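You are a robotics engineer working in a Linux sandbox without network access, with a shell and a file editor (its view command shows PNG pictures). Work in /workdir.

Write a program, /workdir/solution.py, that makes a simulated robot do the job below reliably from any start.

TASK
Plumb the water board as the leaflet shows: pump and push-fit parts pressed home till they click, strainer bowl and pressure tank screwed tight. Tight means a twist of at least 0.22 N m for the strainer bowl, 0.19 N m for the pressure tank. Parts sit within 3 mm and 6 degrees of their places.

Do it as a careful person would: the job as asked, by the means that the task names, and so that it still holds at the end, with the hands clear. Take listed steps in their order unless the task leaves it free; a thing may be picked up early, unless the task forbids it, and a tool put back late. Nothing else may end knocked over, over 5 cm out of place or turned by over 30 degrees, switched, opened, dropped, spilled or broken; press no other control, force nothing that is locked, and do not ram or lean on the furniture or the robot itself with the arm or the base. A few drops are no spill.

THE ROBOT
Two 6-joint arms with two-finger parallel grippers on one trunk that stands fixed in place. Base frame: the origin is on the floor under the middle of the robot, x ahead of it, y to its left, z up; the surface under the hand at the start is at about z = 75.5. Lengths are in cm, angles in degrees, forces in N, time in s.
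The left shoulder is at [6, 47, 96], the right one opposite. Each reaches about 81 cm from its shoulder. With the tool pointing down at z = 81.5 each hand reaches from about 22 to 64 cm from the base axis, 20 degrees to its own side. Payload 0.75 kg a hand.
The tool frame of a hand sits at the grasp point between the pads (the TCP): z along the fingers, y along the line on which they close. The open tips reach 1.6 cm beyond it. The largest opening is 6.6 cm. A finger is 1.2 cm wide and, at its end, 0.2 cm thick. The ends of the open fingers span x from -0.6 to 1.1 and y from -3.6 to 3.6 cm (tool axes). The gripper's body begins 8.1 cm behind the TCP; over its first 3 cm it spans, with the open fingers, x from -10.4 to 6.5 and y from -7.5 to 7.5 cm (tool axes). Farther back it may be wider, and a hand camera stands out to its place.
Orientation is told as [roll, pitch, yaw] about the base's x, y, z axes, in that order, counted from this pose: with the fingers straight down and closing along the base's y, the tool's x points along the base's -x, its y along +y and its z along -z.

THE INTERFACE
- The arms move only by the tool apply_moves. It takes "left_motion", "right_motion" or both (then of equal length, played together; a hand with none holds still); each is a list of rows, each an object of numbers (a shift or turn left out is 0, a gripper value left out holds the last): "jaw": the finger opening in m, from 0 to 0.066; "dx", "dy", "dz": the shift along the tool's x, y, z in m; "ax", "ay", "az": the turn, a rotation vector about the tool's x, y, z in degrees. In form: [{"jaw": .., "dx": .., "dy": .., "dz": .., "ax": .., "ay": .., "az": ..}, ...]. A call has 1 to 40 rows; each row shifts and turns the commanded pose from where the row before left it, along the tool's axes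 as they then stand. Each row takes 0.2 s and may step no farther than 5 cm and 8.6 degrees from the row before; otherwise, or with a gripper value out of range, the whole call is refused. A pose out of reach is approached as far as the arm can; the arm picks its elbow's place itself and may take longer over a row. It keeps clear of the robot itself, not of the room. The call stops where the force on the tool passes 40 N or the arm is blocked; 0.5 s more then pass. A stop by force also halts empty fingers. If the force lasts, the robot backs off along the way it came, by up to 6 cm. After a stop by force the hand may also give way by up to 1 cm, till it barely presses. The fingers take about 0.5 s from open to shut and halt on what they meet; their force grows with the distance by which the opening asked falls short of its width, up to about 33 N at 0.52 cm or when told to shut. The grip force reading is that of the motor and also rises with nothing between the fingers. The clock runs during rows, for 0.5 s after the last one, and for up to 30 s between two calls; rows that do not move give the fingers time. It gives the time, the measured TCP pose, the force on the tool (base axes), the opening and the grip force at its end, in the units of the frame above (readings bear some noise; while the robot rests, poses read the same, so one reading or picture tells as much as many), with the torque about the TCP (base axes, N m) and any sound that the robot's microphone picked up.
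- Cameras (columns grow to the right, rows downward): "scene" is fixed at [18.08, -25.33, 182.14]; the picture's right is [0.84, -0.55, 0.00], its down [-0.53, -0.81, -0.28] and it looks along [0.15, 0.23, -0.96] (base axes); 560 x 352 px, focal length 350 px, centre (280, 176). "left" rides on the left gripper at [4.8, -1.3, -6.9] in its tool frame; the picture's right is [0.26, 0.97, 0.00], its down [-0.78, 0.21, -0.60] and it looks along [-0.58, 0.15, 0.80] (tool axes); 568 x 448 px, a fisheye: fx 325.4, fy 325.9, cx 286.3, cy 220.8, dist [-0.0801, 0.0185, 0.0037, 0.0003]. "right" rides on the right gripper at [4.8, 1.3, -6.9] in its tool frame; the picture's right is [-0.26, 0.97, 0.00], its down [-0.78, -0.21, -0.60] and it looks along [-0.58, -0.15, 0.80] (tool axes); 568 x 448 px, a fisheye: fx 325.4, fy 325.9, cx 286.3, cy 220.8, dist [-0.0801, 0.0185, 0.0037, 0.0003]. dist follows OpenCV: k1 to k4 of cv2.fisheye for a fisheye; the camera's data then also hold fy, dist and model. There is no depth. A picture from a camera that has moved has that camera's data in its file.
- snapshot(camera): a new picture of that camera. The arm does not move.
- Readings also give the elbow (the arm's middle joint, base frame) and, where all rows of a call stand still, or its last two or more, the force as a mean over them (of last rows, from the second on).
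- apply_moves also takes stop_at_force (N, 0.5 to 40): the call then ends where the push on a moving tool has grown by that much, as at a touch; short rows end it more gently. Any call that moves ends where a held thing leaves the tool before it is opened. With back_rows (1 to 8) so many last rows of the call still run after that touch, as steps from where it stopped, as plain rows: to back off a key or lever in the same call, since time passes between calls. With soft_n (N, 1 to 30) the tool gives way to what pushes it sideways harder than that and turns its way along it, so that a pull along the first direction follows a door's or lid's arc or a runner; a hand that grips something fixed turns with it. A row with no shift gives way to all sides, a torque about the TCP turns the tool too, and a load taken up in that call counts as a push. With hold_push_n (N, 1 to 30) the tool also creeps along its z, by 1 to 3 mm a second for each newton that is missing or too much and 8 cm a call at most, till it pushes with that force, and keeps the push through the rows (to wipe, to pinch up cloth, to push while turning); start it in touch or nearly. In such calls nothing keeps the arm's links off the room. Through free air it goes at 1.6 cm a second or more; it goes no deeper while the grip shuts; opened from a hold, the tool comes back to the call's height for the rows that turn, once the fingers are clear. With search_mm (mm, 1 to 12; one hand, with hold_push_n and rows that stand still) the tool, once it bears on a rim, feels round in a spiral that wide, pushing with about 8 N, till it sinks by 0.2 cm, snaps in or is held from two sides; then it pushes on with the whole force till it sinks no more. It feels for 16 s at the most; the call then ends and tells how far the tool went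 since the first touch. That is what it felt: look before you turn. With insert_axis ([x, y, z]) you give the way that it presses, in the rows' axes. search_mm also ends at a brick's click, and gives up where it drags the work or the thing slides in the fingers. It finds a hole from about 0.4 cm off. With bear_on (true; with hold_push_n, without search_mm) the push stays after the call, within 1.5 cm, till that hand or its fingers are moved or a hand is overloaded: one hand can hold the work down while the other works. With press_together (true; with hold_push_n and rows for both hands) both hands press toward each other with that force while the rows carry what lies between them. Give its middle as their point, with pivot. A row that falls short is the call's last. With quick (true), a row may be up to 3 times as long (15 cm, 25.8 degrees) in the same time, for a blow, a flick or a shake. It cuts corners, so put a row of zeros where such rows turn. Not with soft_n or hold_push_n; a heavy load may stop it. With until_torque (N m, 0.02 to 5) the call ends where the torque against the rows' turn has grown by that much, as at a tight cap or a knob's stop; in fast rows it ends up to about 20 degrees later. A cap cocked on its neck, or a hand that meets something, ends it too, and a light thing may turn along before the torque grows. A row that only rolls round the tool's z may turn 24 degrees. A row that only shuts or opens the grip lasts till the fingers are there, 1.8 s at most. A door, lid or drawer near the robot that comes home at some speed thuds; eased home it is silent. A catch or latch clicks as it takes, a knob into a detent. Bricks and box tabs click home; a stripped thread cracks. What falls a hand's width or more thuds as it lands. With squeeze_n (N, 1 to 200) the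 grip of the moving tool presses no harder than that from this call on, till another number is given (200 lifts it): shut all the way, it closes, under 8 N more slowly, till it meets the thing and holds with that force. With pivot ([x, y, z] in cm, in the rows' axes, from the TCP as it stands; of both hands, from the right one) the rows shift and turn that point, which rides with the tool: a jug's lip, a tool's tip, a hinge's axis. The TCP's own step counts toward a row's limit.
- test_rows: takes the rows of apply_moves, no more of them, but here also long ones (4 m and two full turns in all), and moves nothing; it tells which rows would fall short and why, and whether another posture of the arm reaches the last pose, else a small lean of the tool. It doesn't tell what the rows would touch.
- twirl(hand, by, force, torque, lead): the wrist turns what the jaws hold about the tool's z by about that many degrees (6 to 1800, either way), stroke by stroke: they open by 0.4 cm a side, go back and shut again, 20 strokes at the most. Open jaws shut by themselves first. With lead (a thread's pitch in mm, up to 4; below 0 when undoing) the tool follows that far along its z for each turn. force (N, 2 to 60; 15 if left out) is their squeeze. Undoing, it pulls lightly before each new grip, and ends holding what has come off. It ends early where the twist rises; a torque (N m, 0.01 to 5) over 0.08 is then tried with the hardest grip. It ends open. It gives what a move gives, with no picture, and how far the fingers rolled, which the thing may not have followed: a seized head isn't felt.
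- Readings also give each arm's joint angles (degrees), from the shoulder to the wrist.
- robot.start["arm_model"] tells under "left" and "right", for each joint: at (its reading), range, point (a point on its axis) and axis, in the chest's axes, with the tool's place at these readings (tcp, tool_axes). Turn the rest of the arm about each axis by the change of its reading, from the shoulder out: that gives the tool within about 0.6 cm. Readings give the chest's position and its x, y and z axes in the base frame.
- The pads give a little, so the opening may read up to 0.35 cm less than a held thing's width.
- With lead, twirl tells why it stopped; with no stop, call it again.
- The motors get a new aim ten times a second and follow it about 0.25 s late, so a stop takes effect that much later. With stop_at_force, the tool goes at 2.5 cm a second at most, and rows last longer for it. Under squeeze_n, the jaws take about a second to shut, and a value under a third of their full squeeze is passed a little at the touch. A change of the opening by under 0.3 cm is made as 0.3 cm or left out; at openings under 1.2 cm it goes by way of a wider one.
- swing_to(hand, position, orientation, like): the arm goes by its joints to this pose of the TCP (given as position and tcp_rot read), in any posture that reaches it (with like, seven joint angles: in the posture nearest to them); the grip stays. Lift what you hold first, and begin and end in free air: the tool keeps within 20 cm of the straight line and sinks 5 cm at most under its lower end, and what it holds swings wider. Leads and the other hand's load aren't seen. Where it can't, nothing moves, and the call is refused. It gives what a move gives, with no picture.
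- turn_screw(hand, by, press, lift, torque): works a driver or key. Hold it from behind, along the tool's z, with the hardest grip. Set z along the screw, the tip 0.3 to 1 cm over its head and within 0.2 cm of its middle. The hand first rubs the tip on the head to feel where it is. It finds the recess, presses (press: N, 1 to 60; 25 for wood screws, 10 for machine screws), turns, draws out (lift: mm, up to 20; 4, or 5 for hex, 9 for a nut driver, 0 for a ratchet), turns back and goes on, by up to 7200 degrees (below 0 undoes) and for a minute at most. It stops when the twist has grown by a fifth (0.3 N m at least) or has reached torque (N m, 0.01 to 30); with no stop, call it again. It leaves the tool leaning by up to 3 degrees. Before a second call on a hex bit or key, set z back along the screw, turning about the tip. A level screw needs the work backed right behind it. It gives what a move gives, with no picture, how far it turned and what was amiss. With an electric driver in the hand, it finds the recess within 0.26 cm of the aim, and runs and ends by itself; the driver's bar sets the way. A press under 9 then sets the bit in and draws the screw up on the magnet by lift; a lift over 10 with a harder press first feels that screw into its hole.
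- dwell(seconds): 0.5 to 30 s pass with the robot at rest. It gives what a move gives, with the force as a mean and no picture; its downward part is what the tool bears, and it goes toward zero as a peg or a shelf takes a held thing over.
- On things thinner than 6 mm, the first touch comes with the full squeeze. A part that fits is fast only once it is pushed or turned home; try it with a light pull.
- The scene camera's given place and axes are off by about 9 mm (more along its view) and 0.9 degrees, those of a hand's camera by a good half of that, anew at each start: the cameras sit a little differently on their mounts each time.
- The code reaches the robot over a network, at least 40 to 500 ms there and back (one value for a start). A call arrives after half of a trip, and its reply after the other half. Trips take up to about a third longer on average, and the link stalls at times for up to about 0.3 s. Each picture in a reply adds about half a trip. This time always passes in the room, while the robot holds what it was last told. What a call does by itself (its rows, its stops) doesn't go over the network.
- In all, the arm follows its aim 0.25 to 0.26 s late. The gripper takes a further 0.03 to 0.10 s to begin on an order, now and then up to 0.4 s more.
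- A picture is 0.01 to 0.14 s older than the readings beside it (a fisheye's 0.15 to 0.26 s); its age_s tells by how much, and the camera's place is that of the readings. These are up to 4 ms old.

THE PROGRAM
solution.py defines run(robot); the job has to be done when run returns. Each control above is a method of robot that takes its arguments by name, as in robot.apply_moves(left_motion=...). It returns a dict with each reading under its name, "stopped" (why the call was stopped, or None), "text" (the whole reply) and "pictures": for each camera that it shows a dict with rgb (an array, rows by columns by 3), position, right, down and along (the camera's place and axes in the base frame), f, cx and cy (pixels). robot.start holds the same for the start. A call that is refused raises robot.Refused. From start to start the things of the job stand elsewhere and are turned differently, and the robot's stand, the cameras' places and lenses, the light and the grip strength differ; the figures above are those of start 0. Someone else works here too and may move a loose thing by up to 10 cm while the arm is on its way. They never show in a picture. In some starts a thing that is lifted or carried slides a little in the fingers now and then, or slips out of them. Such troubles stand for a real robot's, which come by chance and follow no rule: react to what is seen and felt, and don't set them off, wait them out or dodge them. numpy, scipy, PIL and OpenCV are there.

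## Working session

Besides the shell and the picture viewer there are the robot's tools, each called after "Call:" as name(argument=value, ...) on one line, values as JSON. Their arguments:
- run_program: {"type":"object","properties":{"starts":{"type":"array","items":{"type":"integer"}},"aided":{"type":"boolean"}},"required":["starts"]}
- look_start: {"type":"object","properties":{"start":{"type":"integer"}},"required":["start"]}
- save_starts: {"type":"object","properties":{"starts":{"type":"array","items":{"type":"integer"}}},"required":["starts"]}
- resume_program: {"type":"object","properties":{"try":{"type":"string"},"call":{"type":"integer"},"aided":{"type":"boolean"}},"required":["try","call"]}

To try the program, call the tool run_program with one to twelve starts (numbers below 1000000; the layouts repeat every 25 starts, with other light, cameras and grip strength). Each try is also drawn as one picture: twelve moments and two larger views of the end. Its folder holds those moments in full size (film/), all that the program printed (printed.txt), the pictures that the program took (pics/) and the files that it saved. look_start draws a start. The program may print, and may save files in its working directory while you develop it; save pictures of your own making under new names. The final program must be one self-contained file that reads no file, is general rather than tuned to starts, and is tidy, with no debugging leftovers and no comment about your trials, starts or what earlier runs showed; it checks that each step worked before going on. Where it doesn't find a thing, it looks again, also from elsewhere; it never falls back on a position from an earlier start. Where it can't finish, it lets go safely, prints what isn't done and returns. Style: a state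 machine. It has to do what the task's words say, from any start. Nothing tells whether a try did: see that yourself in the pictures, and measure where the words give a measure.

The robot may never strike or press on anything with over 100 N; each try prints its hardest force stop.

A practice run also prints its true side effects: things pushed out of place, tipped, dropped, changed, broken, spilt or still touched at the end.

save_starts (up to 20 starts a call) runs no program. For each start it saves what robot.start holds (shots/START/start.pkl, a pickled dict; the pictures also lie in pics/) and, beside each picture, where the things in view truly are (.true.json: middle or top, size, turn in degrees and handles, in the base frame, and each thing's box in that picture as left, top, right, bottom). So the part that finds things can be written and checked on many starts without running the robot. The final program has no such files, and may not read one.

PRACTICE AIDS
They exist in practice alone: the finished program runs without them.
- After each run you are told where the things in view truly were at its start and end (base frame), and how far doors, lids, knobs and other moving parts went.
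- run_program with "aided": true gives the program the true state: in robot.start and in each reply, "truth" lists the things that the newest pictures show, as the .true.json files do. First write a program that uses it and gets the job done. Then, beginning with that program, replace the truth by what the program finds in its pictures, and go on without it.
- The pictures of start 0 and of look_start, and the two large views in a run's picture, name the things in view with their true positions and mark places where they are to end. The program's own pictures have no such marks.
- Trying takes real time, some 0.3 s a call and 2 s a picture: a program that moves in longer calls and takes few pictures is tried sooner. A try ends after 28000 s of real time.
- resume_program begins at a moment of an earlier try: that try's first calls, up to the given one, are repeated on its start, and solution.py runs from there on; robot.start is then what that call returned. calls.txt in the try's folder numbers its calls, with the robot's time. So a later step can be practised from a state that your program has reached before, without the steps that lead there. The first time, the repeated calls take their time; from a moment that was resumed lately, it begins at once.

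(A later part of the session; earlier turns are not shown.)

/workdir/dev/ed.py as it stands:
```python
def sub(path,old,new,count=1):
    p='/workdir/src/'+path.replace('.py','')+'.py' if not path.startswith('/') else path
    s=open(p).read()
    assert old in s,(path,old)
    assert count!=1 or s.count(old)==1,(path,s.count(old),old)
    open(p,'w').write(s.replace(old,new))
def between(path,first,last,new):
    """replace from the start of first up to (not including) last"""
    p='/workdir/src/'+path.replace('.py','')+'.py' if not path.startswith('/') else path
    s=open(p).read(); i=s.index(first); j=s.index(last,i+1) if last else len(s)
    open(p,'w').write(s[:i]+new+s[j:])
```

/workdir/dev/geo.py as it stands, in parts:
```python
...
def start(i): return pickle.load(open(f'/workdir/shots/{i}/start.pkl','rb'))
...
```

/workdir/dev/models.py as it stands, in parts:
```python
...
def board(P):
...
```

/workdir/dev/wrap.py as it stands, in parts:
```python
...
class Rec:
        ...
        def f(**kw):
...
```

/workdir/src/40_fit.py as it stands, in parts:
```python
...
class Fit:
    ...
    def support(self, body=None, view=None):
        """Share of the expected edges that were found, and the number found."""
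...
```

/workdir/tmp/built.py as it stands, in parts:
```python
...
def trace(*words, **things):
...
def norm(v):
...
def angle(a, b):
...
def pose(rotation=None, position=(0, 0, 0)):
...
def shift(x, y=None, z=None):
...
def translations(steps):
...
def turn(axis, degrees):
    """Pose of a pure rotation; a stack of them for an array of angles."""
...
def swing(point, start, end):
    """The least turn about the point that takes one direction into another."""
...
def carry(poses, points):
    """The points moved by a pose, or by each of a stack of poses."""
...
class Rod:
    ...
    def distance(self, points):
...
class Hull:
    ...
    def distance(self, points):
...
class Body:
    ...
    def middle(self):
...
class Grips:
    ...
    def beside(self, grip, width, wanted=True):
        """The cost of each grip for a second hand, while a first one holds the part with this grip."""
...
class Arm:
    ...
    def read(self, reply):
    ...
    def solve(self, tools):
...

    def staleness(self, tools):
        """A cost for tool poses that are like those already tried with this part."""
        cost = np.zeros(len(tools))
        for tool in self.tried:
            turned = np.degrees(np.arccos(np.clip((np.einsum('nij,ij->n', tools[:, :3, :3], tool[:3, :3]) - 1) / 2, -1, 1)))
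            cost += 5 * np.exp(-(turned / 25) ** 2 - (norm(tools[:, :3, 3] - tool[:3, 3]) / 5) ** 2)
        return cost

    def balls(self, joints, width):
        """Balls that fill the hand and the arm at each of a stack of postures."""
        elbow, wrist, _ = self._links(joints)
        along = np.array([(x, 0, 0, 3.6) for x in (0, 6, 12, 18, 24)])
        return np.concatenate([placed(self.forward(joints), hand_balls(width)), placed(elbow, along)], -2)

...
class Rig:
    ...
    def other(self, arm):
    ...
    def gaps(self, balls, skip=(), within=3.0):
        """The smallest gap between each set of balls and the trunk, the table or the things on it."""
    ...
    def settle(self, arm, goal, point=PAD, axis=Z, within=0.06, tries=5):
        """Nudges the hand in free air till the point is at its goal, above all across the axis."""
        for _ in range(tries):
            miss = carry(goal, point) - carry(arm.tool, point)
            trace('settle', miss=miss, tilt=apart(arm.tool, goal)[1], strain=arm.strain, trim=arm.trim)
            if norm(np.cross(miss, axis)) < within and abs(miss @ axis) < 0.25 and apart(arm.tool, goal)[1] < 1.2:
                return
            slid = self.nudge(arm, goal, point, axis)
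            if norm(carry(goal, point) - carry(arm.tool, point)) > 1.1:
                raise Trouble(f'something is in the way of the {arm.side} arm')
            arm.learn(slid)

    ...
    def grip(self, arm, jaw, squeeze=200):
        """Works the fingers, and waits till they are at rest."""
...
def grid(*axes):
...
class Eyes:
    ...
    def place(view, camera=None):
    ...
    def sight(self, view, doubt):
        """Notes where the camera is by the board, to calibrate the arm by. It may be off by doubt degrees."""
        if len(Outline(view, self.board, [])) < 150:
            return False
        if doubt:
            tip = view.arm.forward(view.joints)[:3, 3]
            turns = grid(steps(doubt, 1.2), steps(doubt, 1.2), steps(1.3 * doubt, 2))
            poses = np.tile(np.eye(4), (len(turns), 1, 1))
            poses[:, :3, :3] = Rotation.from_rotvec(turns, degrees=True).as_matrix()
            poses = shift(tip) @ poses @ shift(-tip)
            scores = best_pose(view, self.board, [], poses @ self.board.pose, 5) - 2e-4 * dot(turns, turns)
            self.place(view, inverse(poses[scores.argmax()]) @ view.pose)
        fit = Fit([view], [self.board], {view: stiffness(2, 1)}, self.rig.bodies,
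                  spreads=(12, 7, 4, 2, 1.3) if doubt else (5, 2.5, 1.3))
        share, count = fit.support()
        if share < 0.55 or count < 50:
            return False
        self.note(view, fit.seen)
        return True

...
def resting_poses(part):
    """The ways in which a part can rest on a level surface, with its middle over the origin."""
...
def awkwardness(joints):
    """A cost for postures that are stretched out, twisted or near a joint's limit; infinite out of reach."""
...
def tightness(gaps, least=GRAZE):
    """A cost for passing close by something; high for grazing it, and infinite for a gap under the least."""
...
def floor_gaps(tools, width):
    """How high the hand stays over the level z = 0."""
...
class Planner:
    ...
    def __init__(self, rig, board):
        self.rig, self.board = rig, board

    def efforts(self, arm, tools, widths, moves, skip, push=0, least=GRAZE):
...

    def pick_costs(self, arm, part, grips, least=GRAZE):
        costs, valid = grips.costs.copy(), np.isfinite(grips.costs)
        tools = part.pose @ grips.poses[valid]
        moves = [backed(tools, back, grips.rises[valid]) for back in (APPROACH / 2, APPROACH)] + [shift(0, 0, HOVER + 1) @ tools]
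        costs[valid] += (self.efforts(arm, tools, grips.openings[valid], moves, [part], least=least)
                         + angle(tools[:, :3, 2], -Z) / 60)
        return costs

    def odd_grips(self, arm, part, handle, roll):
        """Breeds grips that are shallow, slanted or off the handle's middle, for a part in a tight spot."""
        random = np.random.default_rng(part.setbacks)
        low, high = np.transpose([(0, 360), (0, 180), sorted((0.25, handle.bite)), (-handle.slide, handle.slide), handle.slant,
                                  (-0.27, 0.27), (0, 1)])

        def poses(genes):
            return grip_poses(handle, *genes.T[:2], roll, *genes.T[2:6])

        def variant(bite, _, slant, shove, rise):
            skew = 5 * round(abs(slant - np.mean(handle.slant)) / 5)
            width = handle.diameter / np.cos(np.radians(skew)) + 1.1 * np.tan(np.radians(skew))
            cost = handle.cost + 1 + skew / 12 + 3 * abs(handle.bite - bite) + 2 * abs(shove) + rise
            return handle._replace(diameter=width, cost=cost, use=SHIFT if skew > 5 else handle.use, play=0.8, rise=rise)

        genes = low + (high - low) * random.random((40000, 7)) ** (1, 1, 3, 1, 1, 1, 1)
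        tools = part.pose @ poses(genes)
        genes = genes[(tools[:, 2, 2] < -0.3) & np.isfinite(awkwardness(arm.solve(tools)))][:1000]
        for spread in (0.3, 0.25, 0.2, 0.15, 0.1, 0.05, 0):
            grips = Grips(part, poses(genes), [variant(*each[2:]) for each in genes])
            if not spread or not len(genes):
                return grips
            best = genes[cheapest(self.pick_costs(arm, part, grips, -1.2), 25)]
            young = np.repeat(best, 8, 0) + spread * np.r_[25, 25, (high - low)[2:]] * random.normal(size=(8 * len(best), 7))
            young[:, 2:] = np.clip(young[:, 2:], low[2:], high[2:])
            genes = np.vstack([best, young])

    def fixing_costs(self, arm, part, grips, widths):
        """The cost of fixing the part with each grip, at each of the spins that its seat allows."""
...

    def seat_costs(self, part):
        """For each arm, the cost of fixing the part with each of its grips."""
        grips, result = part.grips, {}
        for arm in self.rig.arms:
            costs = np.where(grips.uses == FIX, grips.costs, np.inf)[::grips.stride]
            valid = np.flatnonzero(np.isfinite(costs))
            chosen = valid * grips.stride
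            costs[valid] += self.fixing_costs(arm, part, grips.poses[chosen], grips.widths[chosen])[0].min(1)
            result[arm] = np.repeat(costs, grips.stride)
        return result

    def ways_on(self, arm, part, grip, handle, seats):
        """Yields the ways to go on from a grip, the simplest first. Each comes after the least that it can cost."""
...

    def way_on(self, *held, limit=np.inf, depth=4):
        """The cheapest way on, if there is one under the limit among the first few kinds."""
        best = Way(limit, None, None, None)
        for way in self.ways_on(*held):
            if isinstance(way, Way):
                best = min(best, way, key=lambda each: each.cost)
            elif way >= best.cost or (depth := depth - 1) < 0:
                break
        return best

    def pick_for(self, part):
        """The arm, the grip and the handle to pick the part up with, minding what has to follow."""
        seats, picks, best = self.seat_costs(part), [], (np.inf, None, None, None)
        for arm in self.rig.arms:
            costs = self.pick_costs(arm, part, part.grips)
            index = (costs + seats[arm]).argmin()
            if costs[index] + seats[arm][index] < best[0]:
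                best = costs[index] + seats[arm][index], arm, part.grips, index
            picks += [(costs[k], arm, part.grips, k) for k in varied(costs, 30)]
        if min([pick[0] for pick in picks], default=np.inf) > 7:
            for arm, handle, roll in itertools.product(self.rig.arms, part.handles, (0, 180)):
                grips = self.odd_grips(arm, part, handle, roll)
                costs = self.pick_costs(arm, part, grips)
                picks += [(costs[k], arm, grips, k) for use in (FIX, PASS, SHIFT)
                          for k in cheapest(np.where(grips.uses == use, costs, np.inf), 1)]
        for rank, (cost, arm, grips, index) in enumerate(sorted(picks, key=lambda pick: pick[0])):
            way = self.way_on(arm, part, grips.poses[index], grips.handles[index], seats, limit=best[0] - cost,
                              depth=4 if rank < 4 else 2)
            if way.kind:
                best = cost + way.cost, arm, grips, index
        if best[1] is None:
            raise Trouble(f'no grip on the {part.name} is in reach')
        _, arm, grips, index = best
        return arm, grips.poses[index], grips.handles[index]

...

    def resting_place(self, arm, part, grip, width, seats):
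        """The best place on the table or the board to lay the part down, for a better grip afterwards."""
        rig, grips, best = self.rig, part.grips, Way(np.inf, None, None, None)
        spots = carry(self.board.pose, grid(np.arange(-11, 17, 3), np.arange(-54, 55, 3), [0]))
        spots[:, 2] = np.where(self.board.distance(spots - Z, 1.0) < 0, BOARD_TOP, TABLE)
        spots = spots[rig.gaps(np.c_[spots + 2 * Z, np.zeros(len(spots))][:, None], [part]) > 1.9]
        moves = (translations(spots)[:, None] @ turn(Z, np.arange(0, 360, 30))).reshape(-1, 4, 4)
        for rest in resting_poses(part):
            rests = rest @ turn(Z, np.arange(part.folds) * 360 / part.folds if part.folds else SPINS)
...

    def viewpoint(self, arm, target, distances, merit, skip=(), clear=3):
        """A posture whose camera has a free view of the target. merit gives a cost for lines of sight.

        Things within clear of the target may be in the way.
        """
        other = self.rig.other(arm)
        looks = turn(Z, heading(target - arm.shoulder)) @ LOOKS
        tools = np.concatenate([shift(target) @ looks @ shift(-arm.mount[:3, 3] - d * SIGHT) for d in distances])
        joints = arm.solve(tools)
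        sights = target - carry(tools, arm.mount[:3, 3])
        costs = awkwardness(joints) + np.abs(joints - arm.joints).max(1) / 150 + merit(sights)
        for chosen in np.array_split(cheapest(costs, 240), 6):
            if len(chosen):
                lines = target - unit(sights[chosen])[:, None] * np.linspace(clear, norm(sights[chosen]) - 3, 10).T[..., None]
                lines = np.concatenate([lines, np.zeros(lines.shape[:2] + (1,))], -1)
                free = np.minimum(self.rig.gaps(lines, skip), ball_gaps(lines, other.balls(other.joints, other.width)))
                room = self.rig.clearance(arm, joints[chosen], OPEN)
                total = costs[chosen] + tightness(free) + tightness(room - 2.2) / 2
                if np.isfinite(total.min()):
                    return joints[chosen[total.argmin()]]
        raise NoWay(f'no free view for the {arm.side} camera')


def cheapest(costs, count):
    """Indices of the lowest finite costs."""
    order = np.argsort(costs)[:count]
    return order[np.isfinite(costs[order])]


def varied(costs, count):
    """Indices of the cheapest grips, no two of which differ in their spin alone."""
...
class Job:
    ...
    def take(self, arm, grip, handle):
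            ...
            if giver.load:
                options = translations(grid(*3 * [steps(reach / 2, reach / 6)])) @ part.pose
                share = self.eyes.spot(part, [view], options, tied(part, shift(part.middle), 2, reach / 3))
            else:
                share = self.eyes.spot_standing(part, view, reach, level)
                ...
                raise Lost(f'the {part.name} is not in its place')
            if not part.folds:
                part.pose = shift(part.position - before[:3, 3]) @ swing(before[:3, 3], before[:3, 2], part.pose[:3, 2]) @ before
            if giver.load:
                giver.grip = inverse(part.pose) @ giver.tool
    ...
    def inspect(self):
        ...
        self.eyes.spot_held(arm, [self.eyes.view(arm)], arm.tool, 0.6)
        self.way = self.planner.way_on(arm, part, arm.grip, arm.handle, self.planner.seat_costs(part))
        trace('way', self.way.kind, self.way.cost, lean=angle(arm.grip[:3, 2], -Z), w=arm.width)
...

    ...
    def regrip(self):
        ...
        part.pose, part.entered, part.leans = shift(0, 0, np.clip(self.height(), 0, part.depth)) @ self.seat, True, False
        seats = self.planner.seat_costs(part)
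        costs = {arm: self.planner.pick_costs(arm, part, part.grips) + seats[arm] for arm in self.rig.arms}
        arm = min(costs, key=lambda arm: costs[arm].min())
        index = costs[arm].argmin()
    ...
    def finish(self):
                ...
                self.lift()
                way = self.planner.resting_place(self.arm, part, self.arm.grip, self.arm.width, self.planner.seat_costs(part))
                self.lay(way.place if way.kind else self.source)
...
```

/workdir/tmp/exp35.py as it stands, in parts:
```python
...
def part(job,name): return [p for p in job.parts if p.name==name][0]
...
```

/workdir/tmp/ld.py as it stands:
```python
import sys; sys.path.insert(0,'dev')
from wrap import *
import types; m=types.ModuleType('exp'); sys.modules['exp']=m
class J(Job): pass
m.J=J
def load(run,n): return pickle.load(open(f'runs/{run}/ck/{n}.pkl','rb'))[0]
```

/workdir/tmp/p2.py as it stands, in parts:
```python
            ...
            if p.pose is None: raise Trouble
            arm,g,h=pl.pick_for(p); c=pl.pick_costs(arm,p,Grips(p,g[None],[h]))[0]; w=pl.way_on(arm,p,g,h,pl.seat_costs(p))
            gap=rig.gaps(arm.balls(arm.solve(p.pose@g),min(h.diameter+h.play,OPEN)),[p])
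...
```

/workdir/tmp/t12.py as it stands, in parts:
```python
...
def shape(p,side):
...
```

```bash
cd /workdir && python3 tmp/w.py 041 15 480 600 'settle|creep|anchor|sink' | cut -c1-200 | head -60; python3 tmp/tr.py 041 | cut -c1-330
```

```text
480 == choose tank
480 == pick stop
480 take left h(0, 0, .7) d1.18 u1 r0 at=[76.18 42.12 74.90] tilt=90.02
483 spot .89 n=32 ste=.0,.1,-.2,.1,-.1,-.2 pic=103 err=[-.11 .10 -.19] tilt 90.1/90
485 spot .84 n=37 ste=.0,.1,.0,-.1,.0,.1 pic=104 err=[-.18 .14 -.14] tilt 90.2/90
492 gripped miss=[.21 -.39 .01 -.04 .05 .01] width=1.63 wanted=1.18 lean=130.00 tilt=39.80 q=1.8,62.0,55.2,19.8,22.8,-32.9
492 TROUBLE fingers missed stop
492 == recover stop
499 == locate stop
509 located [76.18 42.34 74.90]
509 == pick stop
509 take left h(0, 0, .7) d1.18 u1 r0 at=[76.18 42.34 74.90] tilt=90.03
511 spot .94 n=45 ste=.0,.0,.2,-.0,-.1,-.2 pic=105 err=[-.45 -.00 -.21] tilt 90.1/90
513 spot .01 n=0 ste=-.0,-.0,-6.0,-.1,.3,-.0 pic=106 err=[.10 -6.35 -.24] tilt 90.1/90
513 TROUBLE stop is not in its place
513 == recover stop
514 == locate stop
524 located [74.82 48.91 74.90]
524 == pick stop
524 take left h(0, 0, 2.85) d1.8 u0 r0 at=[74.82 48.91 74.90] tilt=89.96
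526 spot .97 n=34 ste=-.0,.1,-.4,.0,.1,-.2 pic=107 err=[-.32 .35 -.25] tilt 89.9/90
528 spot .93 n=40 ste=-.0,.1,.3,-.0,.0,.2 pic=108 err=[-.36 .35 -.07] tilt 89.8/90
533 gripped miss=[-.16 .16 .06 -.03 -.02 .05] width=1.67 wanted=1.80 lean=50.00 tilt=39.83 q=4.3,61.7,55.6,-36.2,28.8,49.2
533 == lift stop
534 == inspect stop
535 spot .47 n=18 ste=-1.7,2.2,-.3,-.1,-.0,-.1 pic=109 err=[-.35 .28 -.15] tilt 87.1/90
535 spot .63 n=23 ste=6.5,19.6,.2,-.0,.2,-.8 pic=110 err=[-.23 .46 -.53] tilt 74.5/90
535 way lay 16.99 lean=34.64 w=1.67
535 == set_down stop
541 laid miss=[-.21 .08 .06 .04 -.03 -.41] F-4,10,4
543 == again stop
543 == pick stop
543 take right h(0, 0, 2.85) d1.8 u0 r0 at=[36.59 -2.99 77.54] tilt=.00
546 spot .32 n=9 ste=.0,-.0,.1,.2,-1.4,.3 pic=111 err=[-.58 -.74 1.04] tilt .0/90
546 TROUBLE stop is not in its place
546 == recover stop
547 == locate stop
557 located [37.44 -3.69 76.40]
557 == pick stop
557 take left h(0, 0, .7) d1.18 u1 r0 at=[37.44 -3.69 76.40] tilt=90.02
560 spot .94 n=38 ste=.0,.1,-.2,.1,-.1,-.1 pic=112 err=[-.27 -.07 -.09] tilt 90.1/90
562 spot .95 n=49 ste=.1,.3,.0,-.0,.1,.1 pic=113 err=[-.28 -.02 -.03] tilt 90.4/90
568 gripped miss=[.10 .03 -.13 .02 .01 -.01] width=1.05 wanted=1.18 lean=110.00 tilt=19.62 q=64.8,52.4,63.8,-20.2,50.4,58.6
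568 == lift stop
569 == inspect stop
570 spot .80 n=31 ste=.5,1.3,.1,-.1,.0,.1 pic=114 err=[-.33 .10 .03] tilt 91.3/89
570 way pass 15.91 lean=111.30 w=1.05
570 == hand_over stop
572 spot .80 n=17 ste=-.5,-.2,.3,-.1,.1,.0 pic=115 err=[-.35 -.01 .13] tilt 70.1/69
572 take right h(0, 0, 2.85) d1.8 u0 r0 at=[37.30 -1.29 101.36] tilt=70.07
574 spot .86 n=26 ste=-.3,-.4,-.3,-.1,.2,-.2 pic=116 err=[-.45 .27 .01] tilt 69.4/69
576 spot .85 n=34 ste=.0,-.1,-.1,.1,-.0,-.0 pic=117 err=[-.40 .16 -.08] tilt 69.4/69
585 gripped miss=[.29 .14 .20 -.09 -.03 .06] width=1.67 wanted=1.80 lean=20.00 tilt=61.40 q=35.7,27.5,78.0,65.1,69.6,6.9
588 == inspect stop
589 spot .85 n=46 ste=-.7,-.2,-.3,-.0,-.0,-.1 pic=118 err=[-.34 .17 -.07] tilt 68.7/68
589 way fix 2.37 lean=19.83 w=1.67
589 == align stop
593 spot .75 n=55 ste=-.5,-.2,-6.6,-.1,-.1,.1 pic=121 err=[-.33 .05 .11] tilt .8/1
593 == dip stop
597 spot .77 n=61 ste=.6,-1.1,-.0,.0,.0,.0 pic=124 err=[-.37 .06 .12] tilt 1.3/0
10: 
12: 
13: 491 tank/screw: something is in way of right arm | 581 gauge/pick: is not in its place | 787 gauge/dip: does not go in
14: 
15: 492 stop/pick: fingers missed | 513 stop/pick: is not in its place x2
16: 676 gauge/dip: does not go in
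17: 44 pump/pick: is not in its place | 90 pump/dip: something is in way of right arm | 93 pump/lift: right arm stopped in row 9 (right hand): arm was blocked; commanded po | 122 pump/dip: right arm stopped in row 6 (right hand): force on tool passed its limi | 647 gauge/set_down: left arm stopped in row 1 (left hand): held thin
18: 
19: 
20: 204 short link/hand_over: right arm stopped in row 5 (right hand): held thing left tool; command
21: 545 gauge/pick: left arm fell short | 641 green riser/align: seat is out of reach as is held
22: 338 tank/pick: fingers met something at | 545 gauge/pick: is not in its place | 573 gauge/hand_over: is not in its place x2 | 607 gauge/set_down: right arm stopped in row 1 (right hand): force on tool passed its limi
```

```bash
cd /workdir && cat > tmp/e1.py <<'EOF'
import sys; sys.path.insert(0,'dev')
from ed import *
sub('70_job','''            if not part.folds:
                part.pose = shift(part.position - before[:3, 3]) @ swing(before[:3, 3], before[:3, 2], part.pose[:3, 2]) @ before
''','')
sub('60_eyes','''        share, count = fit.support()
        trace('spot',''','''        share, count = fit.support()
        if not part.folds:
            part.pose = shift(part.position - start[:3, 3]) @ swing(start[:3, 3], start[:3, 2], part.pose[:3, 2]) @ start
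        trace('spot',''')
sub('55_rig','''            if norm(carry(goal, point) - carry(arm.tool, point)) > 1.1:
''','''            miss = carry(goal, point) - carry(arm.tool, point)
            if norm(miss - 0.5 * max(miss[2], 0) * Z) > 1.1:
''')
sub('65_plan','''        self.rig, self.board = rig, board
''','''        self.rig, self.board, self.prospects = rig, board, {}
''')
sub('65_plan','''    def pick_costs(self, arm, part, grips, least=GRAZE):
        costs, valid = grips.costs.copy(), np.isfinite(grips.costs)
        tools = part.pose @ grips.poses[valid]
''','''    def pick_costs(self, arm, part, place, grips, least=GRAZE, wanted=True):
        """The cost of taking the part from a place with each of the wanted grips."""
        costs = np.where(wanted, grips.costs, np.inf)
        valid = np.isfinite(costs)
        tools = place @ grips.poses[valid]
''')
sub('65_plan','self.pick_costs(arm, part, grips, -1.2)','self.pick_costs(arm, part, part.pose, grips, -1.2)')
sub('65_plan','costs = self.pick_costs(arm, part, part.grips)','costs = self.pick_costs(arm, part, part.pose, part.grips)')
sub('65_plan','costs = self.pick_costs(arm, part, grips)','costs = self.pick_costs(arm, part, part.pose, grips)')
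sub('70_job','self.planner.pick_costs(arm, part, part.grips)','self.planner.pick_costs(arm, part, part.pose, part.grips)')
sub('65_plan','''        grips, result = part.grips, {}
''','''        grips, result, self.prospects = part.grips, {}, {}
''')
sub('65_plan','depth=4 if rank < 4 else 2)','depth=4 if rank < (16 if best[0] > 40 else 4) else 2)')
between('65_plan','    def resting_place(','    def viewpoint(','''    def prospect(self, part, place, seats):
        """The cost of taking the part from a place and fixing it with the same grip."""
        key = (place[:3, 0 if part.folds else 2:].round(2) + 0.0).tobytes()
        if key not in self.prospects:
            self.prospects[key] = min((self.pick_costs(arm, part, place, part.grips, wanted=costs < costs.min() + 8) + costs).min()
                                      for arm, costs in seats.items())
        return self.prospects[key]

    def resting_place(self, arm, part, grip, width, seats):
        """The best place on the table or the board to lay the part down, for a better grip afterwards."""
        rig, grips, best = self.rig, part.grips, Way(np.inf, None, None, None)
        spots = carry(self.board.pose, grid(np.arange(-11, 17, 3), np.arange(-54, 55, 3), [0]))
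        spots[:, 2] = np.where(self.board.distance(spots - Z, 1.0) < 0, BOARD_TOP, TABLE)
        spots = spots[rig.gaps(np.c_[spots + 2 * Z, np.zeros(len(spots))][:, None], [part]) > 1.9]
        moves = (translations(spots)[:, None] @ turn(Z, np.arange(0, 360, 30))).reshape(-1, 4, 4)
        for rest in resting_poses(part):
            rests = rest @ turn(Z, np.arange(part.folds) * 360 / part.folds if part.folds else SPINS)
            rest = rests[floor_gaps(rests @ grip, width + 1).argmax()]
            if floor_gaps(rest @ grip, width + 1) < -0.3 or carry(rest, part.shape.middle)[2] > 5:
                continue
            places = moves @ rest
            costs = LAYING + awkwardness(arm.solve(places @ grip))
            places, costs = places[np.isfinite(costs)], costs[np.isfinite(costs)]
            handy = np.minimum(*(norm(places[:, :2, 3] - each.shoulder[:2] - (32, 20 * each.sign)) for each in rig.arms))
            hope = passed = costs + min(each.min() for each in seats.values()) + 2 * HANDING + handy / 8
            for taker in rig.arms:
                taking = seats[taker] + tightness(floor_gaps(rest @ grips.poses, grips.openings.max()))
                for index in varied(taking, 12):
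                    for spun in rest @ turn(Z, np.arange(0, 360, 45) * (grips.stride > 1)) @ grips.poses[index]:
                        pass
        return best

''')
EOF
echo not run yet
```

```text
not run yet
```

```bash
cd /workdir && python3 - <<'EOF'
s=open('tmp/e1.py').read()
i=s.index("        moves = (translations(spots)")
s=s[:i]+'''        handy = np.minimum(*(norm(spots[:, :2] - each.shoulder[:2] - (32, 20 * each.sign)) for each in rig.arms))
        passed = min(each.min() for each in seats.values()) + 2 * HANDING + handy / 8
        for rest in resting_poses(part):
            rests = rest @ turn(Z, np.arange(part.folds) * 360 / part.folds if part.folds else SPINS)
            rest = rests[floor_gaps(rests @ grip, width + 1).argmax()]
            if floor_gaps(rest @ grip, width + 1) < -0.3 or carry(rest, part.shape.middle)[2] > 5:
                continue
            places, hopes = translations(spots)[:, None] @ turn(Z, np.arange(0, 360, 30)) @ rest, passed[:, None]
            for taker in rig.arms:
                taking = seats[taker] + tightness(floor_gaps(rest @ grips.poses, grips.openings.max())) + 2
                for index in varied(taking, 12):
                    hopes = np.minimum(hopes, taking[index] + awkwardness(taker.solve(places @ grips.poses[index])))
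            if not part.folds and abs(rest[2, 2]) > 0.99:
                hopes = hopes.min(1, keepdims=True)
            costs = LAYING + awkwardness(arm.solve(places @ grip))
            for k in zip(*np.unravel_index(cheapest((costs + hopes).ravel(), 400), costs.shape)):
                if (costs + hopes)[k] < best.cost - 1 and self.has_room(arm, part, places[k], grip, width):
                    cost = costs[k] + min(passed[k[0]], self.prospect(part, places[k], seats))
                    best = min(best, Way(cost, 'lay', places[k], None), key=lambda way: way.cost)
        return best

    def has_room(self, arm, part, place, grip, width):
        """Whether the part can be laid at the place, clear of other things and of the board's edge."""
        marks = carry(place, part.shape.marks)
        over_board = self.board.distance(np.c_[marks[:, :2], np.full(len(marks), BOARD_TOP - 1)], 1.0) < 0
        return (over_board.all() == over_board.any()
                and self.rig.gaps(np.c_[marks + 2 * Z, np.zeros(len(marks))], [part]) > 1.8
                and self.rig.gaps(arm.balls(arm.solve(shift(Z) @ place @ grip), width + 1), [part]) > 0.4)

\'\'\')
'''
open('tmp/e1.py','w').write(s)
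EOF
cp -r src tmp/src_bak_041 && python3 tmp/e1.py && sed -i 's/pl.pick_costs(arm,p,Grips/pl.pick_costs(arm,p,p.pose,Grips/' tmp/p2.py && grep -n "pick_costs" src/* dev/*.py | cut -c1-140 && cat > tmp/t1.py <<'EOF'
import sys; sys.path.insert(0,'tmp')
from ld import *
import glob
print(sorted(int(f.split('/')[-1][:-4]) for f in glob.glob('runs/041_start17/ck/*.pkl'))[-40:])
for n in map(int,sys.argv[1:]):
    job=load('041_start17',n); p=job.part; pl=job.planner; pl.prospects={}
    print(p.name,p.middle.round(1),angle(p.pose[:3,2],Z))
    t=time.process_time(); arm,g,h=pl.pick_for(p); print('t',time.process_time()-t)
    seats=pl.seat_costs(p)
    t=time.process_time(); w=pl.way_on(arm,p,g,h,seats); print('t',time.process_time()-t)
    print(arm.side,h,angle(g[:3,2],-Z),w.kind,w.cost,None if w.place is None else (w.place[:3,3].round(1),angle(w.place[:3,2],Z)))
    if w.kind=='lay':
        p.pose=w.place
        arm,g,h=pl.pick_for(p); w=pl.way_on(arm,p,g,h,pl.seat_costs(p)); print('  then',arm.side,angle(g[:3,2],-Z),w.kind,w.cost)
EOF
python3 tmp/t1.py 612; grep -n "== pick gauge" runs/041_start17/log.txt | cut -c1-40
```

```text
src/65_plan.py:77:    def pick_costs(self, arm, part, place, grips, least=GRAZE, wanted=True):
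src/65_plan.py:109:            best = genes[cheapest(self.pick_costs(arm, part, part.pose, grips, -1.2), 25)]
src/65_plan.py:178:            costs = self.pick_costs(arm, part, part.pose, part.grips)
src/65_plan.py:186:                costs = self.pick_costs(arm, part, part.pose, grips)
src/65_plan.py:232:            self.prospects[key] = min((self.pick_costs(arm, part, place, part.grips, wanted=costs < costs.min() + 8) + co
src/70_job.py:522:        costs = {arm: self.planner.pick_costs(arm, part, part.pose, part.grips) + seats[arm] for arm in self.rig.arms}
[790, 791, 792, 796, 810, 811, 815, 817, 827, 828, 829, 833, 841, 842, 847, 849, 859, 860, 861, 865, 879, 880, 884, 886, 897, 898, 899, 903, 916, 917, 921, 923, 932, 933, 934, 938, 952, 953, 957, 959]
gauge [51.1  8.7 78.3] 0.00011459665254114654
t 2.016909666
t 0.15245082900000018
left Handle(middle=(0, 0, 3.8), axis=array([0., 0., 1.]), diameter=4.2, bite=0.8, cost=0, use=0, slide=0.3, slant=(-4, 4), play=1.4, radius=0, rise=0) 20.000000000317232 lay 41.95405292299951 (array([42.1, 44.7, 74. ]), np.float64(0.00011459665254114654))
  then left 50.00000000019896 lay 31.23832172139398
566: 571 == pick gauge t=1076.10 cpu=93.
592: 593 == pick gauge t=1112.50 cpu=95.
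615: 612 == pick gauge t=1141.20 cpu=96.
641: 635 == pick gauge t=1176.20 cpu=98.
662: 664 == pick gauge t=1226.40 cpu=102
685: 684 == pick gauge t=1270.90 cpu=104
708: 704 == pick gauge t=1309.80 cpu=106
722: 726 == pick gauge t=1351.70 cpu=109
```

```bash
cd /workdir && cat > tmp/t1.py <<'EOF'
import sys; sys.path.insert(0,'tmp')
from ld import *
for n in map(int,sys.argv[1:]):
    job=load('041_start17',n); p=job.part; pl=job.planner; pl.prospects={}
    for a in job.rig.arms: a.tried=[]
    print(p.name,p.middle.round(1),angle(p.pose[:3,2],Z))
    seats=pl.seat_costs(p)
    lean=angle(p.grips.poses[:,:3,2],-Z).round()
    for a in job.rig.arms:
        c=pl.pick_costs(a,p,p.pose,p.grips)
        print(a.side,[(l,float(seats[a][m].min().round(1)),float(c[m].min().round(1))) for l in range(0,100,10) for m in [(lean==l)&(p.grips.uses==0)]])
    for k in range(5):
        t=time.process_time(); arm,g,h=pl.pick_for(p); w=pl.way_on(arm,p,g,h,pl.seat_costs(p))
        print('  t%.1f'%(time.process_time()-t),arm.side,h.use,round(angle(g[:3,2],-Z)),w.kind,round(w.cost,1),None if w.place is None else (w.place[:3,3].round(1),round(angle(w.place[:3,2],Z))))
        if w.kind!='lay': break
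        p.pose=w.place
EOF
python3 tmp/t1.py 571 612
```

```text
gauge [51.1 45.  76.8] 0.036933337271207047
left [(0, inf, 1.1), (10, inf, 1.3), (20, inf, 1.5), (30, inf, 1.8), (40, inf, 2.1), (50, inf, 2.5), (60, inf, 3.3), (70, inf, 4.8), (80, inf, inf), (90, inf, inf)]
right [(0, inf, inf), (10, inf, inf), (20, inf, inf), (30, inf, inf), (40, 11.6, inf), (50, 9.4, inf), (60, inf, inf), (70, inf, inf), (80, inf, inf), (90, inf, inf)]
  t2.5 left 0 0 lay 42.1 (array([42.1, 44.7, 74. ]), 0)
  t2.2 left 0 50 lay 31.2 (array([ 45.1, -15.3,  75.5]), 0)
  t0.4 right 0 50 fix 9.4 (array([60.6, -4.5, 77.8]), 0)
gauge [51.1  8.7 78.3] 0.00011459665254114654
left [(0, inf, 5.0), (10, inf, 2.3), (20, inf, 1.9), (30, inf, 3.2), (40, inf, 5.6), (50, inf, 8.6), (60, inf, inf), (70, inf, inf), (80, inf, inf), (90, inf, inf)]
right [(0, inf, inf), (10, inf, inf), (20, inf, inf), (30, inf, inf), (40, 11.6, inf), (50, 9.4, inf), (60, inf, inf), (70, inf, inf), (80, inf, inf), (90, inf, inf)]
  t2.2 left 0 20 lay 42.4 (array([51.1, 11.7, 75.5]), 0)
  t1.7 left 0 10 lay 42.6 (array([51.1, 11.7, 75.5]), 0)
  t1.7 left 0 10 lay 42.6 (array([51.1, 11.7, 75.5]), 0)
  t1.7 left 0 10 lay 42.6 (array([51.1, 11.7, 75.5]), 0)
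  t1.7 left 0 10 lay 42.6 (array([51.1, 11.7, 75.5]), 0)
```

```bash
cd /workdir && cat > tmp/t2.py <<'EOF'
import sys; sys.path.insert(0,'tmp')
from ld import *
for n in map(int,sys.argv[1:]):
    job=load('041_start17',n); p=job.part; pl=job.planner; pl.prospects={}
    for a in job.rig.arms: a.tried=[]
    seats=pl.seat_costs(p); a=job.rig.left
    c=pl.pick_costs(a,p,p.pose,p.grips)
    for k in varied(c,30):
        g=p.grips.poses[k]; t=time.process_time(); w=pl.resting_place(a,p,g,p.grips.widths[k],seats)
        print(n,p.grips.uses[k],round(angle(g[:3,2],-Z)),'roll',round(g[2,0],1),c[k].round(1),round(w.cost,1),None if w.place is None else w.place[:3,3].round(1),'%.1f'%(time.process_time()-t))
EOF
python3 tmp/t2.py 571 612
```

```text
571 0.0 0 roll -0.0 1.1 42.1 [42.1 44.7 74. ] 0.2
571 0.0 0 roll 0.0 1.1 42.1 [42.1 44.7 74. ] 0.1
571 0.0 10 roll 0.2 1.3 42.0 [42.1 44.7 74. ] 0.1
571 0.0 10 roll -0.2 1.5 42.5 [51.1 11.7 75.5] 0.1
571 0.0 20 roll 0.3 1.5 42.0 [42.1 44.7 74. ] 0.1
571 0.0 30 roll 0.5 1.8 42.0 [42.1 44.7 74. ] 0.2
571 0.0 20 roll -0.3 1.9 42.4 [51.1 11.7 75.5] 0.1
571 0.0 40 roll 0.6 2.1 42.2 [42.1 44.7 74. ] 0.2
571 0.0 30 roll -0.5 2.2 43.2 [51.1 11.7 75.5] 0.1
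571 0.0 50 roll 0.8 2.5 42.5 [42.1 44.7 74. ] 0.2
571 0.0 40 roll -0.6 2.6 42.5 [40.7 42.3 76.1] 0.2
571 0.0 50 roll -0.8 2.9 42.2 [39.3 44.7 76.1] 0.2
571 0.0 60 roll -0.9 3.3 42.0 [39.3 44.7 76.1] 0.2
571 0.0 70 roll -0.9 4.8 42.0 [39.3 44.7 76.1] 0.2
612 0.0 20 roll -0.3 1.9 42.4 [51.1 11.7 75.5] 0.2
612 0.0 10 roll -0.2 2.3 42.6 [51.1 11.7 75.5] 0.1
612 0.0 20 roll 0.3 2.9 42.0 [42.1 44.7 74. ] 0.1
612 0.0 30 roll -0.5 3.2 43.1 [51.1 11.7 75.5] 0.1
612 0.0 10 roll 0.2 3.3 42.0 [42.1 44.7 74. ] 0.1
612 0.0 30 roll 0.5 3.5 42.0 [42.1 44.7 74. ] 0.2
612 0.0 0 roll 0.0 5.0 42.1 [42.1 44.7 74. ] 0.1
612 0.0 0 roll -0.0 5.0 42.1 [42.1 44.7 74. ] 0.1
612 0.0 40 roll 0.6 5.6 42.2 [42.1 44.7 74. ] 0.2
612 0.0 40 roll -0.6 6.6 42.5 [40.7 42.3 76.1] 0.2
612 0.0 50 roll -0.8 8.6 42.2 [39.3 44.7 76.1] 0.2
```

```bash
cd /workdir && python3 - <<'EOF'
import sys; sys.path.insert(0,'dev')
from ed import *
sub('65_plan','''        """The cost of taking the part from a place and fixing it with the same grip."""
''','''        """The cost of taking the part from a place and bringing it to its seat."""
''')
sub('65_plan','''            self.prospects[key] = min((self.pick_costs(arm, part, place, part.grips, wanted=costs < costs.min() + 8) + costs).min()
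                                      for arm, costs in seats.items())
''','''            wanted = np.arange(len(part.grips.poses)) % 3 == 0
            self.prospects[key] = min((self.pick_costs(arm, part, place, part.grips, wanted=wanted & (costs < np.inf)) + costs).min()
                                      for arm, costs in seats.items())
''')
sub('65_plan','''        passed = min(each.min() for each in seats.values()) + 2 * HANDING + handy / 8
''','''        passed = min(each.min() for each in seats.values()) + 3 * HANDING + handy / 8
        seats = {each: np.minimum(costs, costs.min() + grips.costs + LAYING + 6) for each, costs in seats.items()}
''')
sub('65_plan','for index in varied(taking, 12):','for index in varied(taking, 20):')
EOF
python3 tmp/t1.py 571 612
```

```text
gauge [51.1 45.  76.8] 0.036933337271207047
left [(0, inf, 1.1), (10, inf, 1.3), (20, inf, 1.5), (30, inf, 1.8), (40, inf, 2.1), (50, inf, 2.5), (60, inf, 3.3), (70, inf, 4.8), (80, inf, inf), (90, inf, inf)]
right [(0, inf, inf), (10, inf, inf), (20, inf, inf), (30, inf, inf), (40, 11.6, inf), (50, 9.4, inf), (60, inf, inf), (70, inf, inf), (80, inf, inf), (90, inf, inf)]
  t3.4 left 0 0 lay 51.1 (array([42.1, 44.7, 74. ]), 0)
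  t3.2 left 0 50 lay 31.3 (array([ 45.1, -15.3,  75.5]), 0)
  t0.5 right 0 50 fix 9.4 (array([60.6, -4.5, 77.8]), 0)
gauge [51.1  8.7 78.3] 0.00011459665254114654
left [(0, inf, 5.0), (10, inf, 2.3), (20, inf, 1.9), (30, inf, 3.2), (40, inf, 5.6), (50, inf, 8.6), (60, inf, inf), (70, inf, inf), (80, inf, inf), (90, inf, inf)]
right [(0, inf, inf), (10, inf, inf), (20, inf, inf), (30, inf, inf), (40, 11.6, inf), (50, 9.4, inf), (60, inf, inf), (70, inf, inf), (80, inf, inf), (90, inf, inf)]
  t2.7 left 0 20 lay 51.4 (array([51.1, 11.7, 75.5]), 0)
  t2.2 left 0 10 lay 51.6 (array([51.1, 11.7, 75.5]), 0)
  t2.2 left 0 10 lay 51.6 (array([51.1, 11.7, 75.5]), 0)
  t2.2 left 0 10 lay 51.6 (array([51.1, 11.7, 75.5]), 0)
  t2.1 left 0 10 lay 51.6 (array([51.1, 11.7, 75.5]), 0)
```

```bash
cd /workdir && cat > tmp/t3.py <<'EOF'
import sys; sys.path.insert(0,'tmp')
from ld import *
job=load('041_start17',612); p=job.part; pl=job.planner; pl.prospects={}; rig=job.rig
for a in job.rig.arms: a.tried=[]
seats=pl.seat_costs(p); a=job.rig.left; grips=p.grips
seats = {each: np.minimum(costs, costs.min() + grips.costs + LAYING + 6) for each, costs in seats.items()}
print(job.board.position)
lean=angle(grips.poses[:,:3,2],-Z).round()
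for y in range(-21,13,3):
    row=''
    for x in range(-11,8,3):
        s=carry(job.board.pose,np.array([x,y,0.])); s[2]=BOARD_TOP if job.board.distance((s-Z)[None],1.0)[0]<0 else TABLE
        free=rig.gaps(np.r_[s+2*Z,0][None,None],[p])[0]>1.9
        if not free: row+='        .        '; continue
        pl_=shift(s); pr=pl.prospect(p,pl_,seats)
        ok=[l for l in range(0,80,10) if any(np.isfinite(awkwardness(a.solve(pl_@g))) and pl.has_room(a,p,pl_,g,4.2) for g in grips.poses[(lean==l)&(grips.uses==0)&np.isfinite(grips.costs)])]
        row+=f' {pr:5.1f}/{"".join(str(l//10) for l in ok):10s}'
    print(y,row)
EOF
python3 tmp/t3.py
```

```text
[53.08 -0.32 75.5 ]
-21         .                .                .                .                .                .                .        
-18   12.3/            12.3/            12.4/            12.4/            12.7/            13.2/                  .        
-15   12.4/            12.5/567         12.4/            12.4/            13.2/            31.2/                  .        
-12   12.6/                  .                .                .          15.2/            15.3/                  .        
-9   12.5/                  .                .                .          30.3/            49.2/                  .        
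-6   12.4/                  .                .                .          32.5/            16.6/                  .        
-3   13.9/                  .                .                .           inf/             inf/                  .        
0         .                .                .                .                .           inf/                  .        
3         .                .                .                .                .                .                .        
6   15.5/             inf/                  .           inf/             inf/             inf/                  .        
9         .                .           inf/             inf/012345       inf/1234567      inf/                  .        
12         .                .                .           inf/0123         inf/01234567     inf/                  .        
```

```bash
cd /workdir && python3 - <<'EOF'
import sys; sys.path.insert(0,'dev')
from ed import *
sub('65_plan','''        self.rig, self.board, self.prospects = rig, board, {}
''','''        self.rig, self.board = rig, board
''')
between('65_plan','    def seat_costs(self, part):','    def way_on(','''    def ways_on(self, arm, grip, handle, outlook):
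        """Yields the ways to go on from a grip, the simplest first. Each comes after the least that it can cost."""
        part = outlook.part
        yield 0
        if handle.use == FIX:
            costs, places = self.fixing_costs(arm, part, grip[None], [handle.diameter])
            yield Way(costs.min(), 'fix', places[costs.argmin()], None)
        if handle.use != SHIFT:
            yield HANDING + 4
            yield self.passing(arm, part, grip, handle.diameter, outlook.fixing[self.rig.other(arm)] + HANDING)
        yield LAYING + 6
        yield self.resting_place(arm, grip, handle.diameter, outlook)
        if handle.use != SHIFT:
            yield 2 * HANDING + 8
            yield self.passing(arm, part, grip, handle.diameter, outlook.passing[self.rig.other(arm)] + HANDING)

''')
sub('65_plan','seats, picks, best = self.seat_costs(part), [], (np.inf, None, None, None)','outlook, picks, best = Outlook(self, part), [], (np.inf, None, None, None)')
sub('65_plan','''            index = (costs + seats[arm]).argmin()
            if costs[index] + seats[arm][index] < best[0]:
                best = costs[index] + seats[arm][index], arm, part.grips, index
''','''            totals = costs + outlook.fixing[arm]
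            if totals.min() < best[0]:
                best = totals.min(), arm, part.grips, totals.argmin()
''')
sub('65_plan','self.way_on(arm, part, grips.poses[index], grips.handles[index], seats, limit','self.way_on(arm, grips.poses[index], grips.handles[index], outlook, limit')
between('65_plan','    def prospect(self','    def has_room(','''    def resting_place(self, arm, grip, width, outlook):
        """The best place on the table or the board to lay the part down, for a better grip afterwards."""
        rig, part, grips, best = self.rig, outlook.part, outlook.part.grips, Way(np.inf, None, None, None)
        spots = carry(self.board.pose, grid(np.arange(-11, 17, 2.5), np.arange(-54, 55, 2.5), [0]))
        spots[:, 2] = np.where(self.board.distance(spots - Z, 1.0) < 0, BOARD_TOP, TABLE)
        spots = spots[rig.gaps(np.c_[spots + 2 * Z, np.zeros(len(spots))][:, None], [part]) > 1.9]
        handy = np.minimum(*(norm(spots[:, :2] - each.shoulder[:2] - (32, 20 * each.sign)) for each in rig.arms))
        worst = min(costs.min() for costs in outlook.fixing.values()) + 3 * HANDING + handy / 8
        for rest in resting_poses(part):
            rests = rest @ turn(Z, np.arange(part.folds) * 360 / part.folds if part.folds else SPINS)
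            rest = rests[floor_gaps(rests @ grip, width + 1).argmax()]
            if floor_gaps(rest @ grip, width + 1) < -0.3 or carry(rest, part.shape.middle)[2] > 5:
                continue
            places, hopes = translations(spots)[:, None] @ turn(Z, np.arange(0, 360, 30)) @ rest, worst[:, None]
            for taker, costs in outlook.onward.items():
                costs = costs + tightness(floor_gaps(rest @ grips.poses, grips.openings.max())) + 2
                for index in varied(costs, 20):
                    hopes = np.minimum(hopes, costs[index] + awkwardness(taker.solve(places @ grips.poses[index])))
            if not part.folds and abs(rest[2, 2]) > 0.99:
                hopes = hopes.min(1, keepdims=True)
            costs = LAYING + awkwardness(arm.solve(places @ grip)) + arm.staleness(places @ grip)
            hopes = costs + hopes
            for k in zip(*np.unravel_index(cheapest(hopes.ravel(), 600), hopes.shape)):
                if hopes[k] < best.cost - 1 and self.has_room(arm, part, places[k], grip, width):
                    cost = costs[k] + min(worst[k[0]], outlook.prospect(places[k]))
                    best = min(best, Way(cost, 'lay', places[k], None), key=lambda way: way.cost)
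        return best

''')
sub('65_plan','''        over_board = self.board.distance(np.c_[marks[:, :2], np.full(len(marks), BOARD_TOP - 1)], 1.0) < 0
''','''        feet = marks[marks[:, 2] < marks[:, 2].min() + 1.2]
        over_board = self.board.distance(np.c_[feet[:, :2], np.full(len(feet), BOARD_TOP - 1)], 1.0) < 0
''')
sub('65_plan','''def cheapest(costs, count):''','''class Outlook:
    """What the rest of the way to its seat costs with a part, for each arm and each of the part's grips."""

    def __init__(self, planner, part):
        self.planner, self.part, self.fixing, self.prospects = planner, part, {}, {}
        grips = part.grips
        for arm in planner.rig.arms:
            costs = np.where(grips.uses == FIX, grips.costs, np.inf)[::grips.stride]
            valid = np.flatnonzero(np.isfinite(costs))
            chosen = valid * grips.stride
            costs[valid] += planner.fixing_costs(arm, part, grips.poses[chosen], grips.widths[chosen])[0].min(1)
            self.fixing[arm] = np.repeat(costs, grips.stride)

    @functools.cached_property
    def passing(self):
        """The costs if the part is handed over, and fixed by the other arm."""
        grips, result = self.part.grips, {}
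        for taker, fixing in self.fixing.items():
            costs = np.full(len(fixing), np.inf)
            for k in varied(fixing, 3):
                costs = np.minimum(costs, HANDING + grips.costs + grips.beside(grips.poses[k], grips.widths[k]) + fixing[k])
            result[self.planner.rig.other(taker)] = np.repeat(costs.reshape(-1, grips.stride).min(1), grips.stride)
        return result

    @functools.cached_property
    def onward(self):
        """The costs by the best means: fixing the part, handing it over, or laying it down once more."""
        return {arm: np.min([costs, self.passing[arm] + 4, self.part.grips.costs + LAYING + 6 + costs.min()], 0)
                for arm, costs in self.fixing.items()}

    def prospect(self, place):
        """The cost of taking the part from a place, and of the rest of the way."""
        part = self.part
        key = (place[:3, 0 if part.folds else 2:].round(2) + 0.0).tobytes()
        if key not in self.prospects:
            sample = np.arange(len(part.grips.poses)) % 3 == 0
            self.prospects[key] = min(
                np.min(costs + self.planner.pick_costs(arm, part, place, part.grips, wanted=sample & np.isfinite(costs)))
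                for arm, costs in self.onward.items())
        return self.prospects[key]


def cheapest(costs, count):''')
sub('70_job','self.planner.way_on(arm, part, arm.grip, arm.handle, self.planner.seat_costs(part))','self.planner.way_on(arm, arm.grip, arm.handle, Outlook(self.planner, part))')
sub('70_job','''        seats = self.planner.seat_costs(part)
        costs = {arm: self.planner.pick_costs(arm, part, part.pose, part.grips) + seats[arm] for arm in self.rig.arms}
''','''        costs = {arm: self.planner.pick_costs(arm, part, part.pose, part.grips) + fixing
                 for arm, fixing in Outlook(self.planner, part).fixing.items()}
''')
sub('70_job','self.planner.resting_place(self.arm, part, self.arm.grip, self.arm.width, self.planner.seat_costs(part))','self.planner.resting_place(self.arm, self.arm.grip, self.arm.width, Outlook(self.planner, part))')
between('50_arm','    def staleness(','    def balls(','''    def staleness(self, tools):
        """A cost for tool poses that are like those already tried with this part."""
        cost = np.zeros(tools.shape[:-2])
        for tool in self.tried:
            turned = np.degrees(np.arccos(np.clip(((tools[..., :3, :3] * tool[:3, :3]).sum((-2, -1)) - 1) / 2, -1, 1)))
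            cost += 5 * np.exp(-(turned / 25) ** 2 - (norm(tools[..., :3, 3] - tool[:3, 3]) / 5) ** 2)
        return cost

''')
EOF
grep -n "seat_costs" src/* dev/*.py | cut -c1-120
cat > tmp/t1.py <<'EOF'
import sys; sys.path.insert(0,'tmp')
from ld import *
def chain(job,p):
    pl=job.planner; out=[]
    for a in job.rig.arms: a.tried=[]
    for k in range(5):
        t=time.process_time(); arm,g,h=pl.pick_for(p); w=pl.way_on(arm,g,h,Outlook(pl,p)); arm.tried.append(p.pose@g)
        out.append(f"{arm.side[0]}{'FPS'[h.use]}{'*' if h.play<1 else ''}{angle(g[:3,2],-Z):.0f} {w.kind}{w.cost:.0f}"+(f"@{w.place[:2,3].round()}t{angle(w.place[:3,2],Z):.0f}" if w.kind=='lay' else '')+f" ({time.process_time()-t:.0f}s)")
        if w.kind!='lay': break
        p.pose=w.place
    return out,w
if __name__=='__main__':
  for n in map(int,sys.argv[1:]):
    job=load('041_start17',n); print(chain(job,job.part)[0])
EOF
python3 tmp/t1.py 571 612
```

```text
['lF10 lay30@[42. -4.]t0 (2s)', 'rF50 fix9 (0s)']
['lF20 lay26@[42. -4.]t0 (2s)', 'rF50 fix9 (0s)']
```

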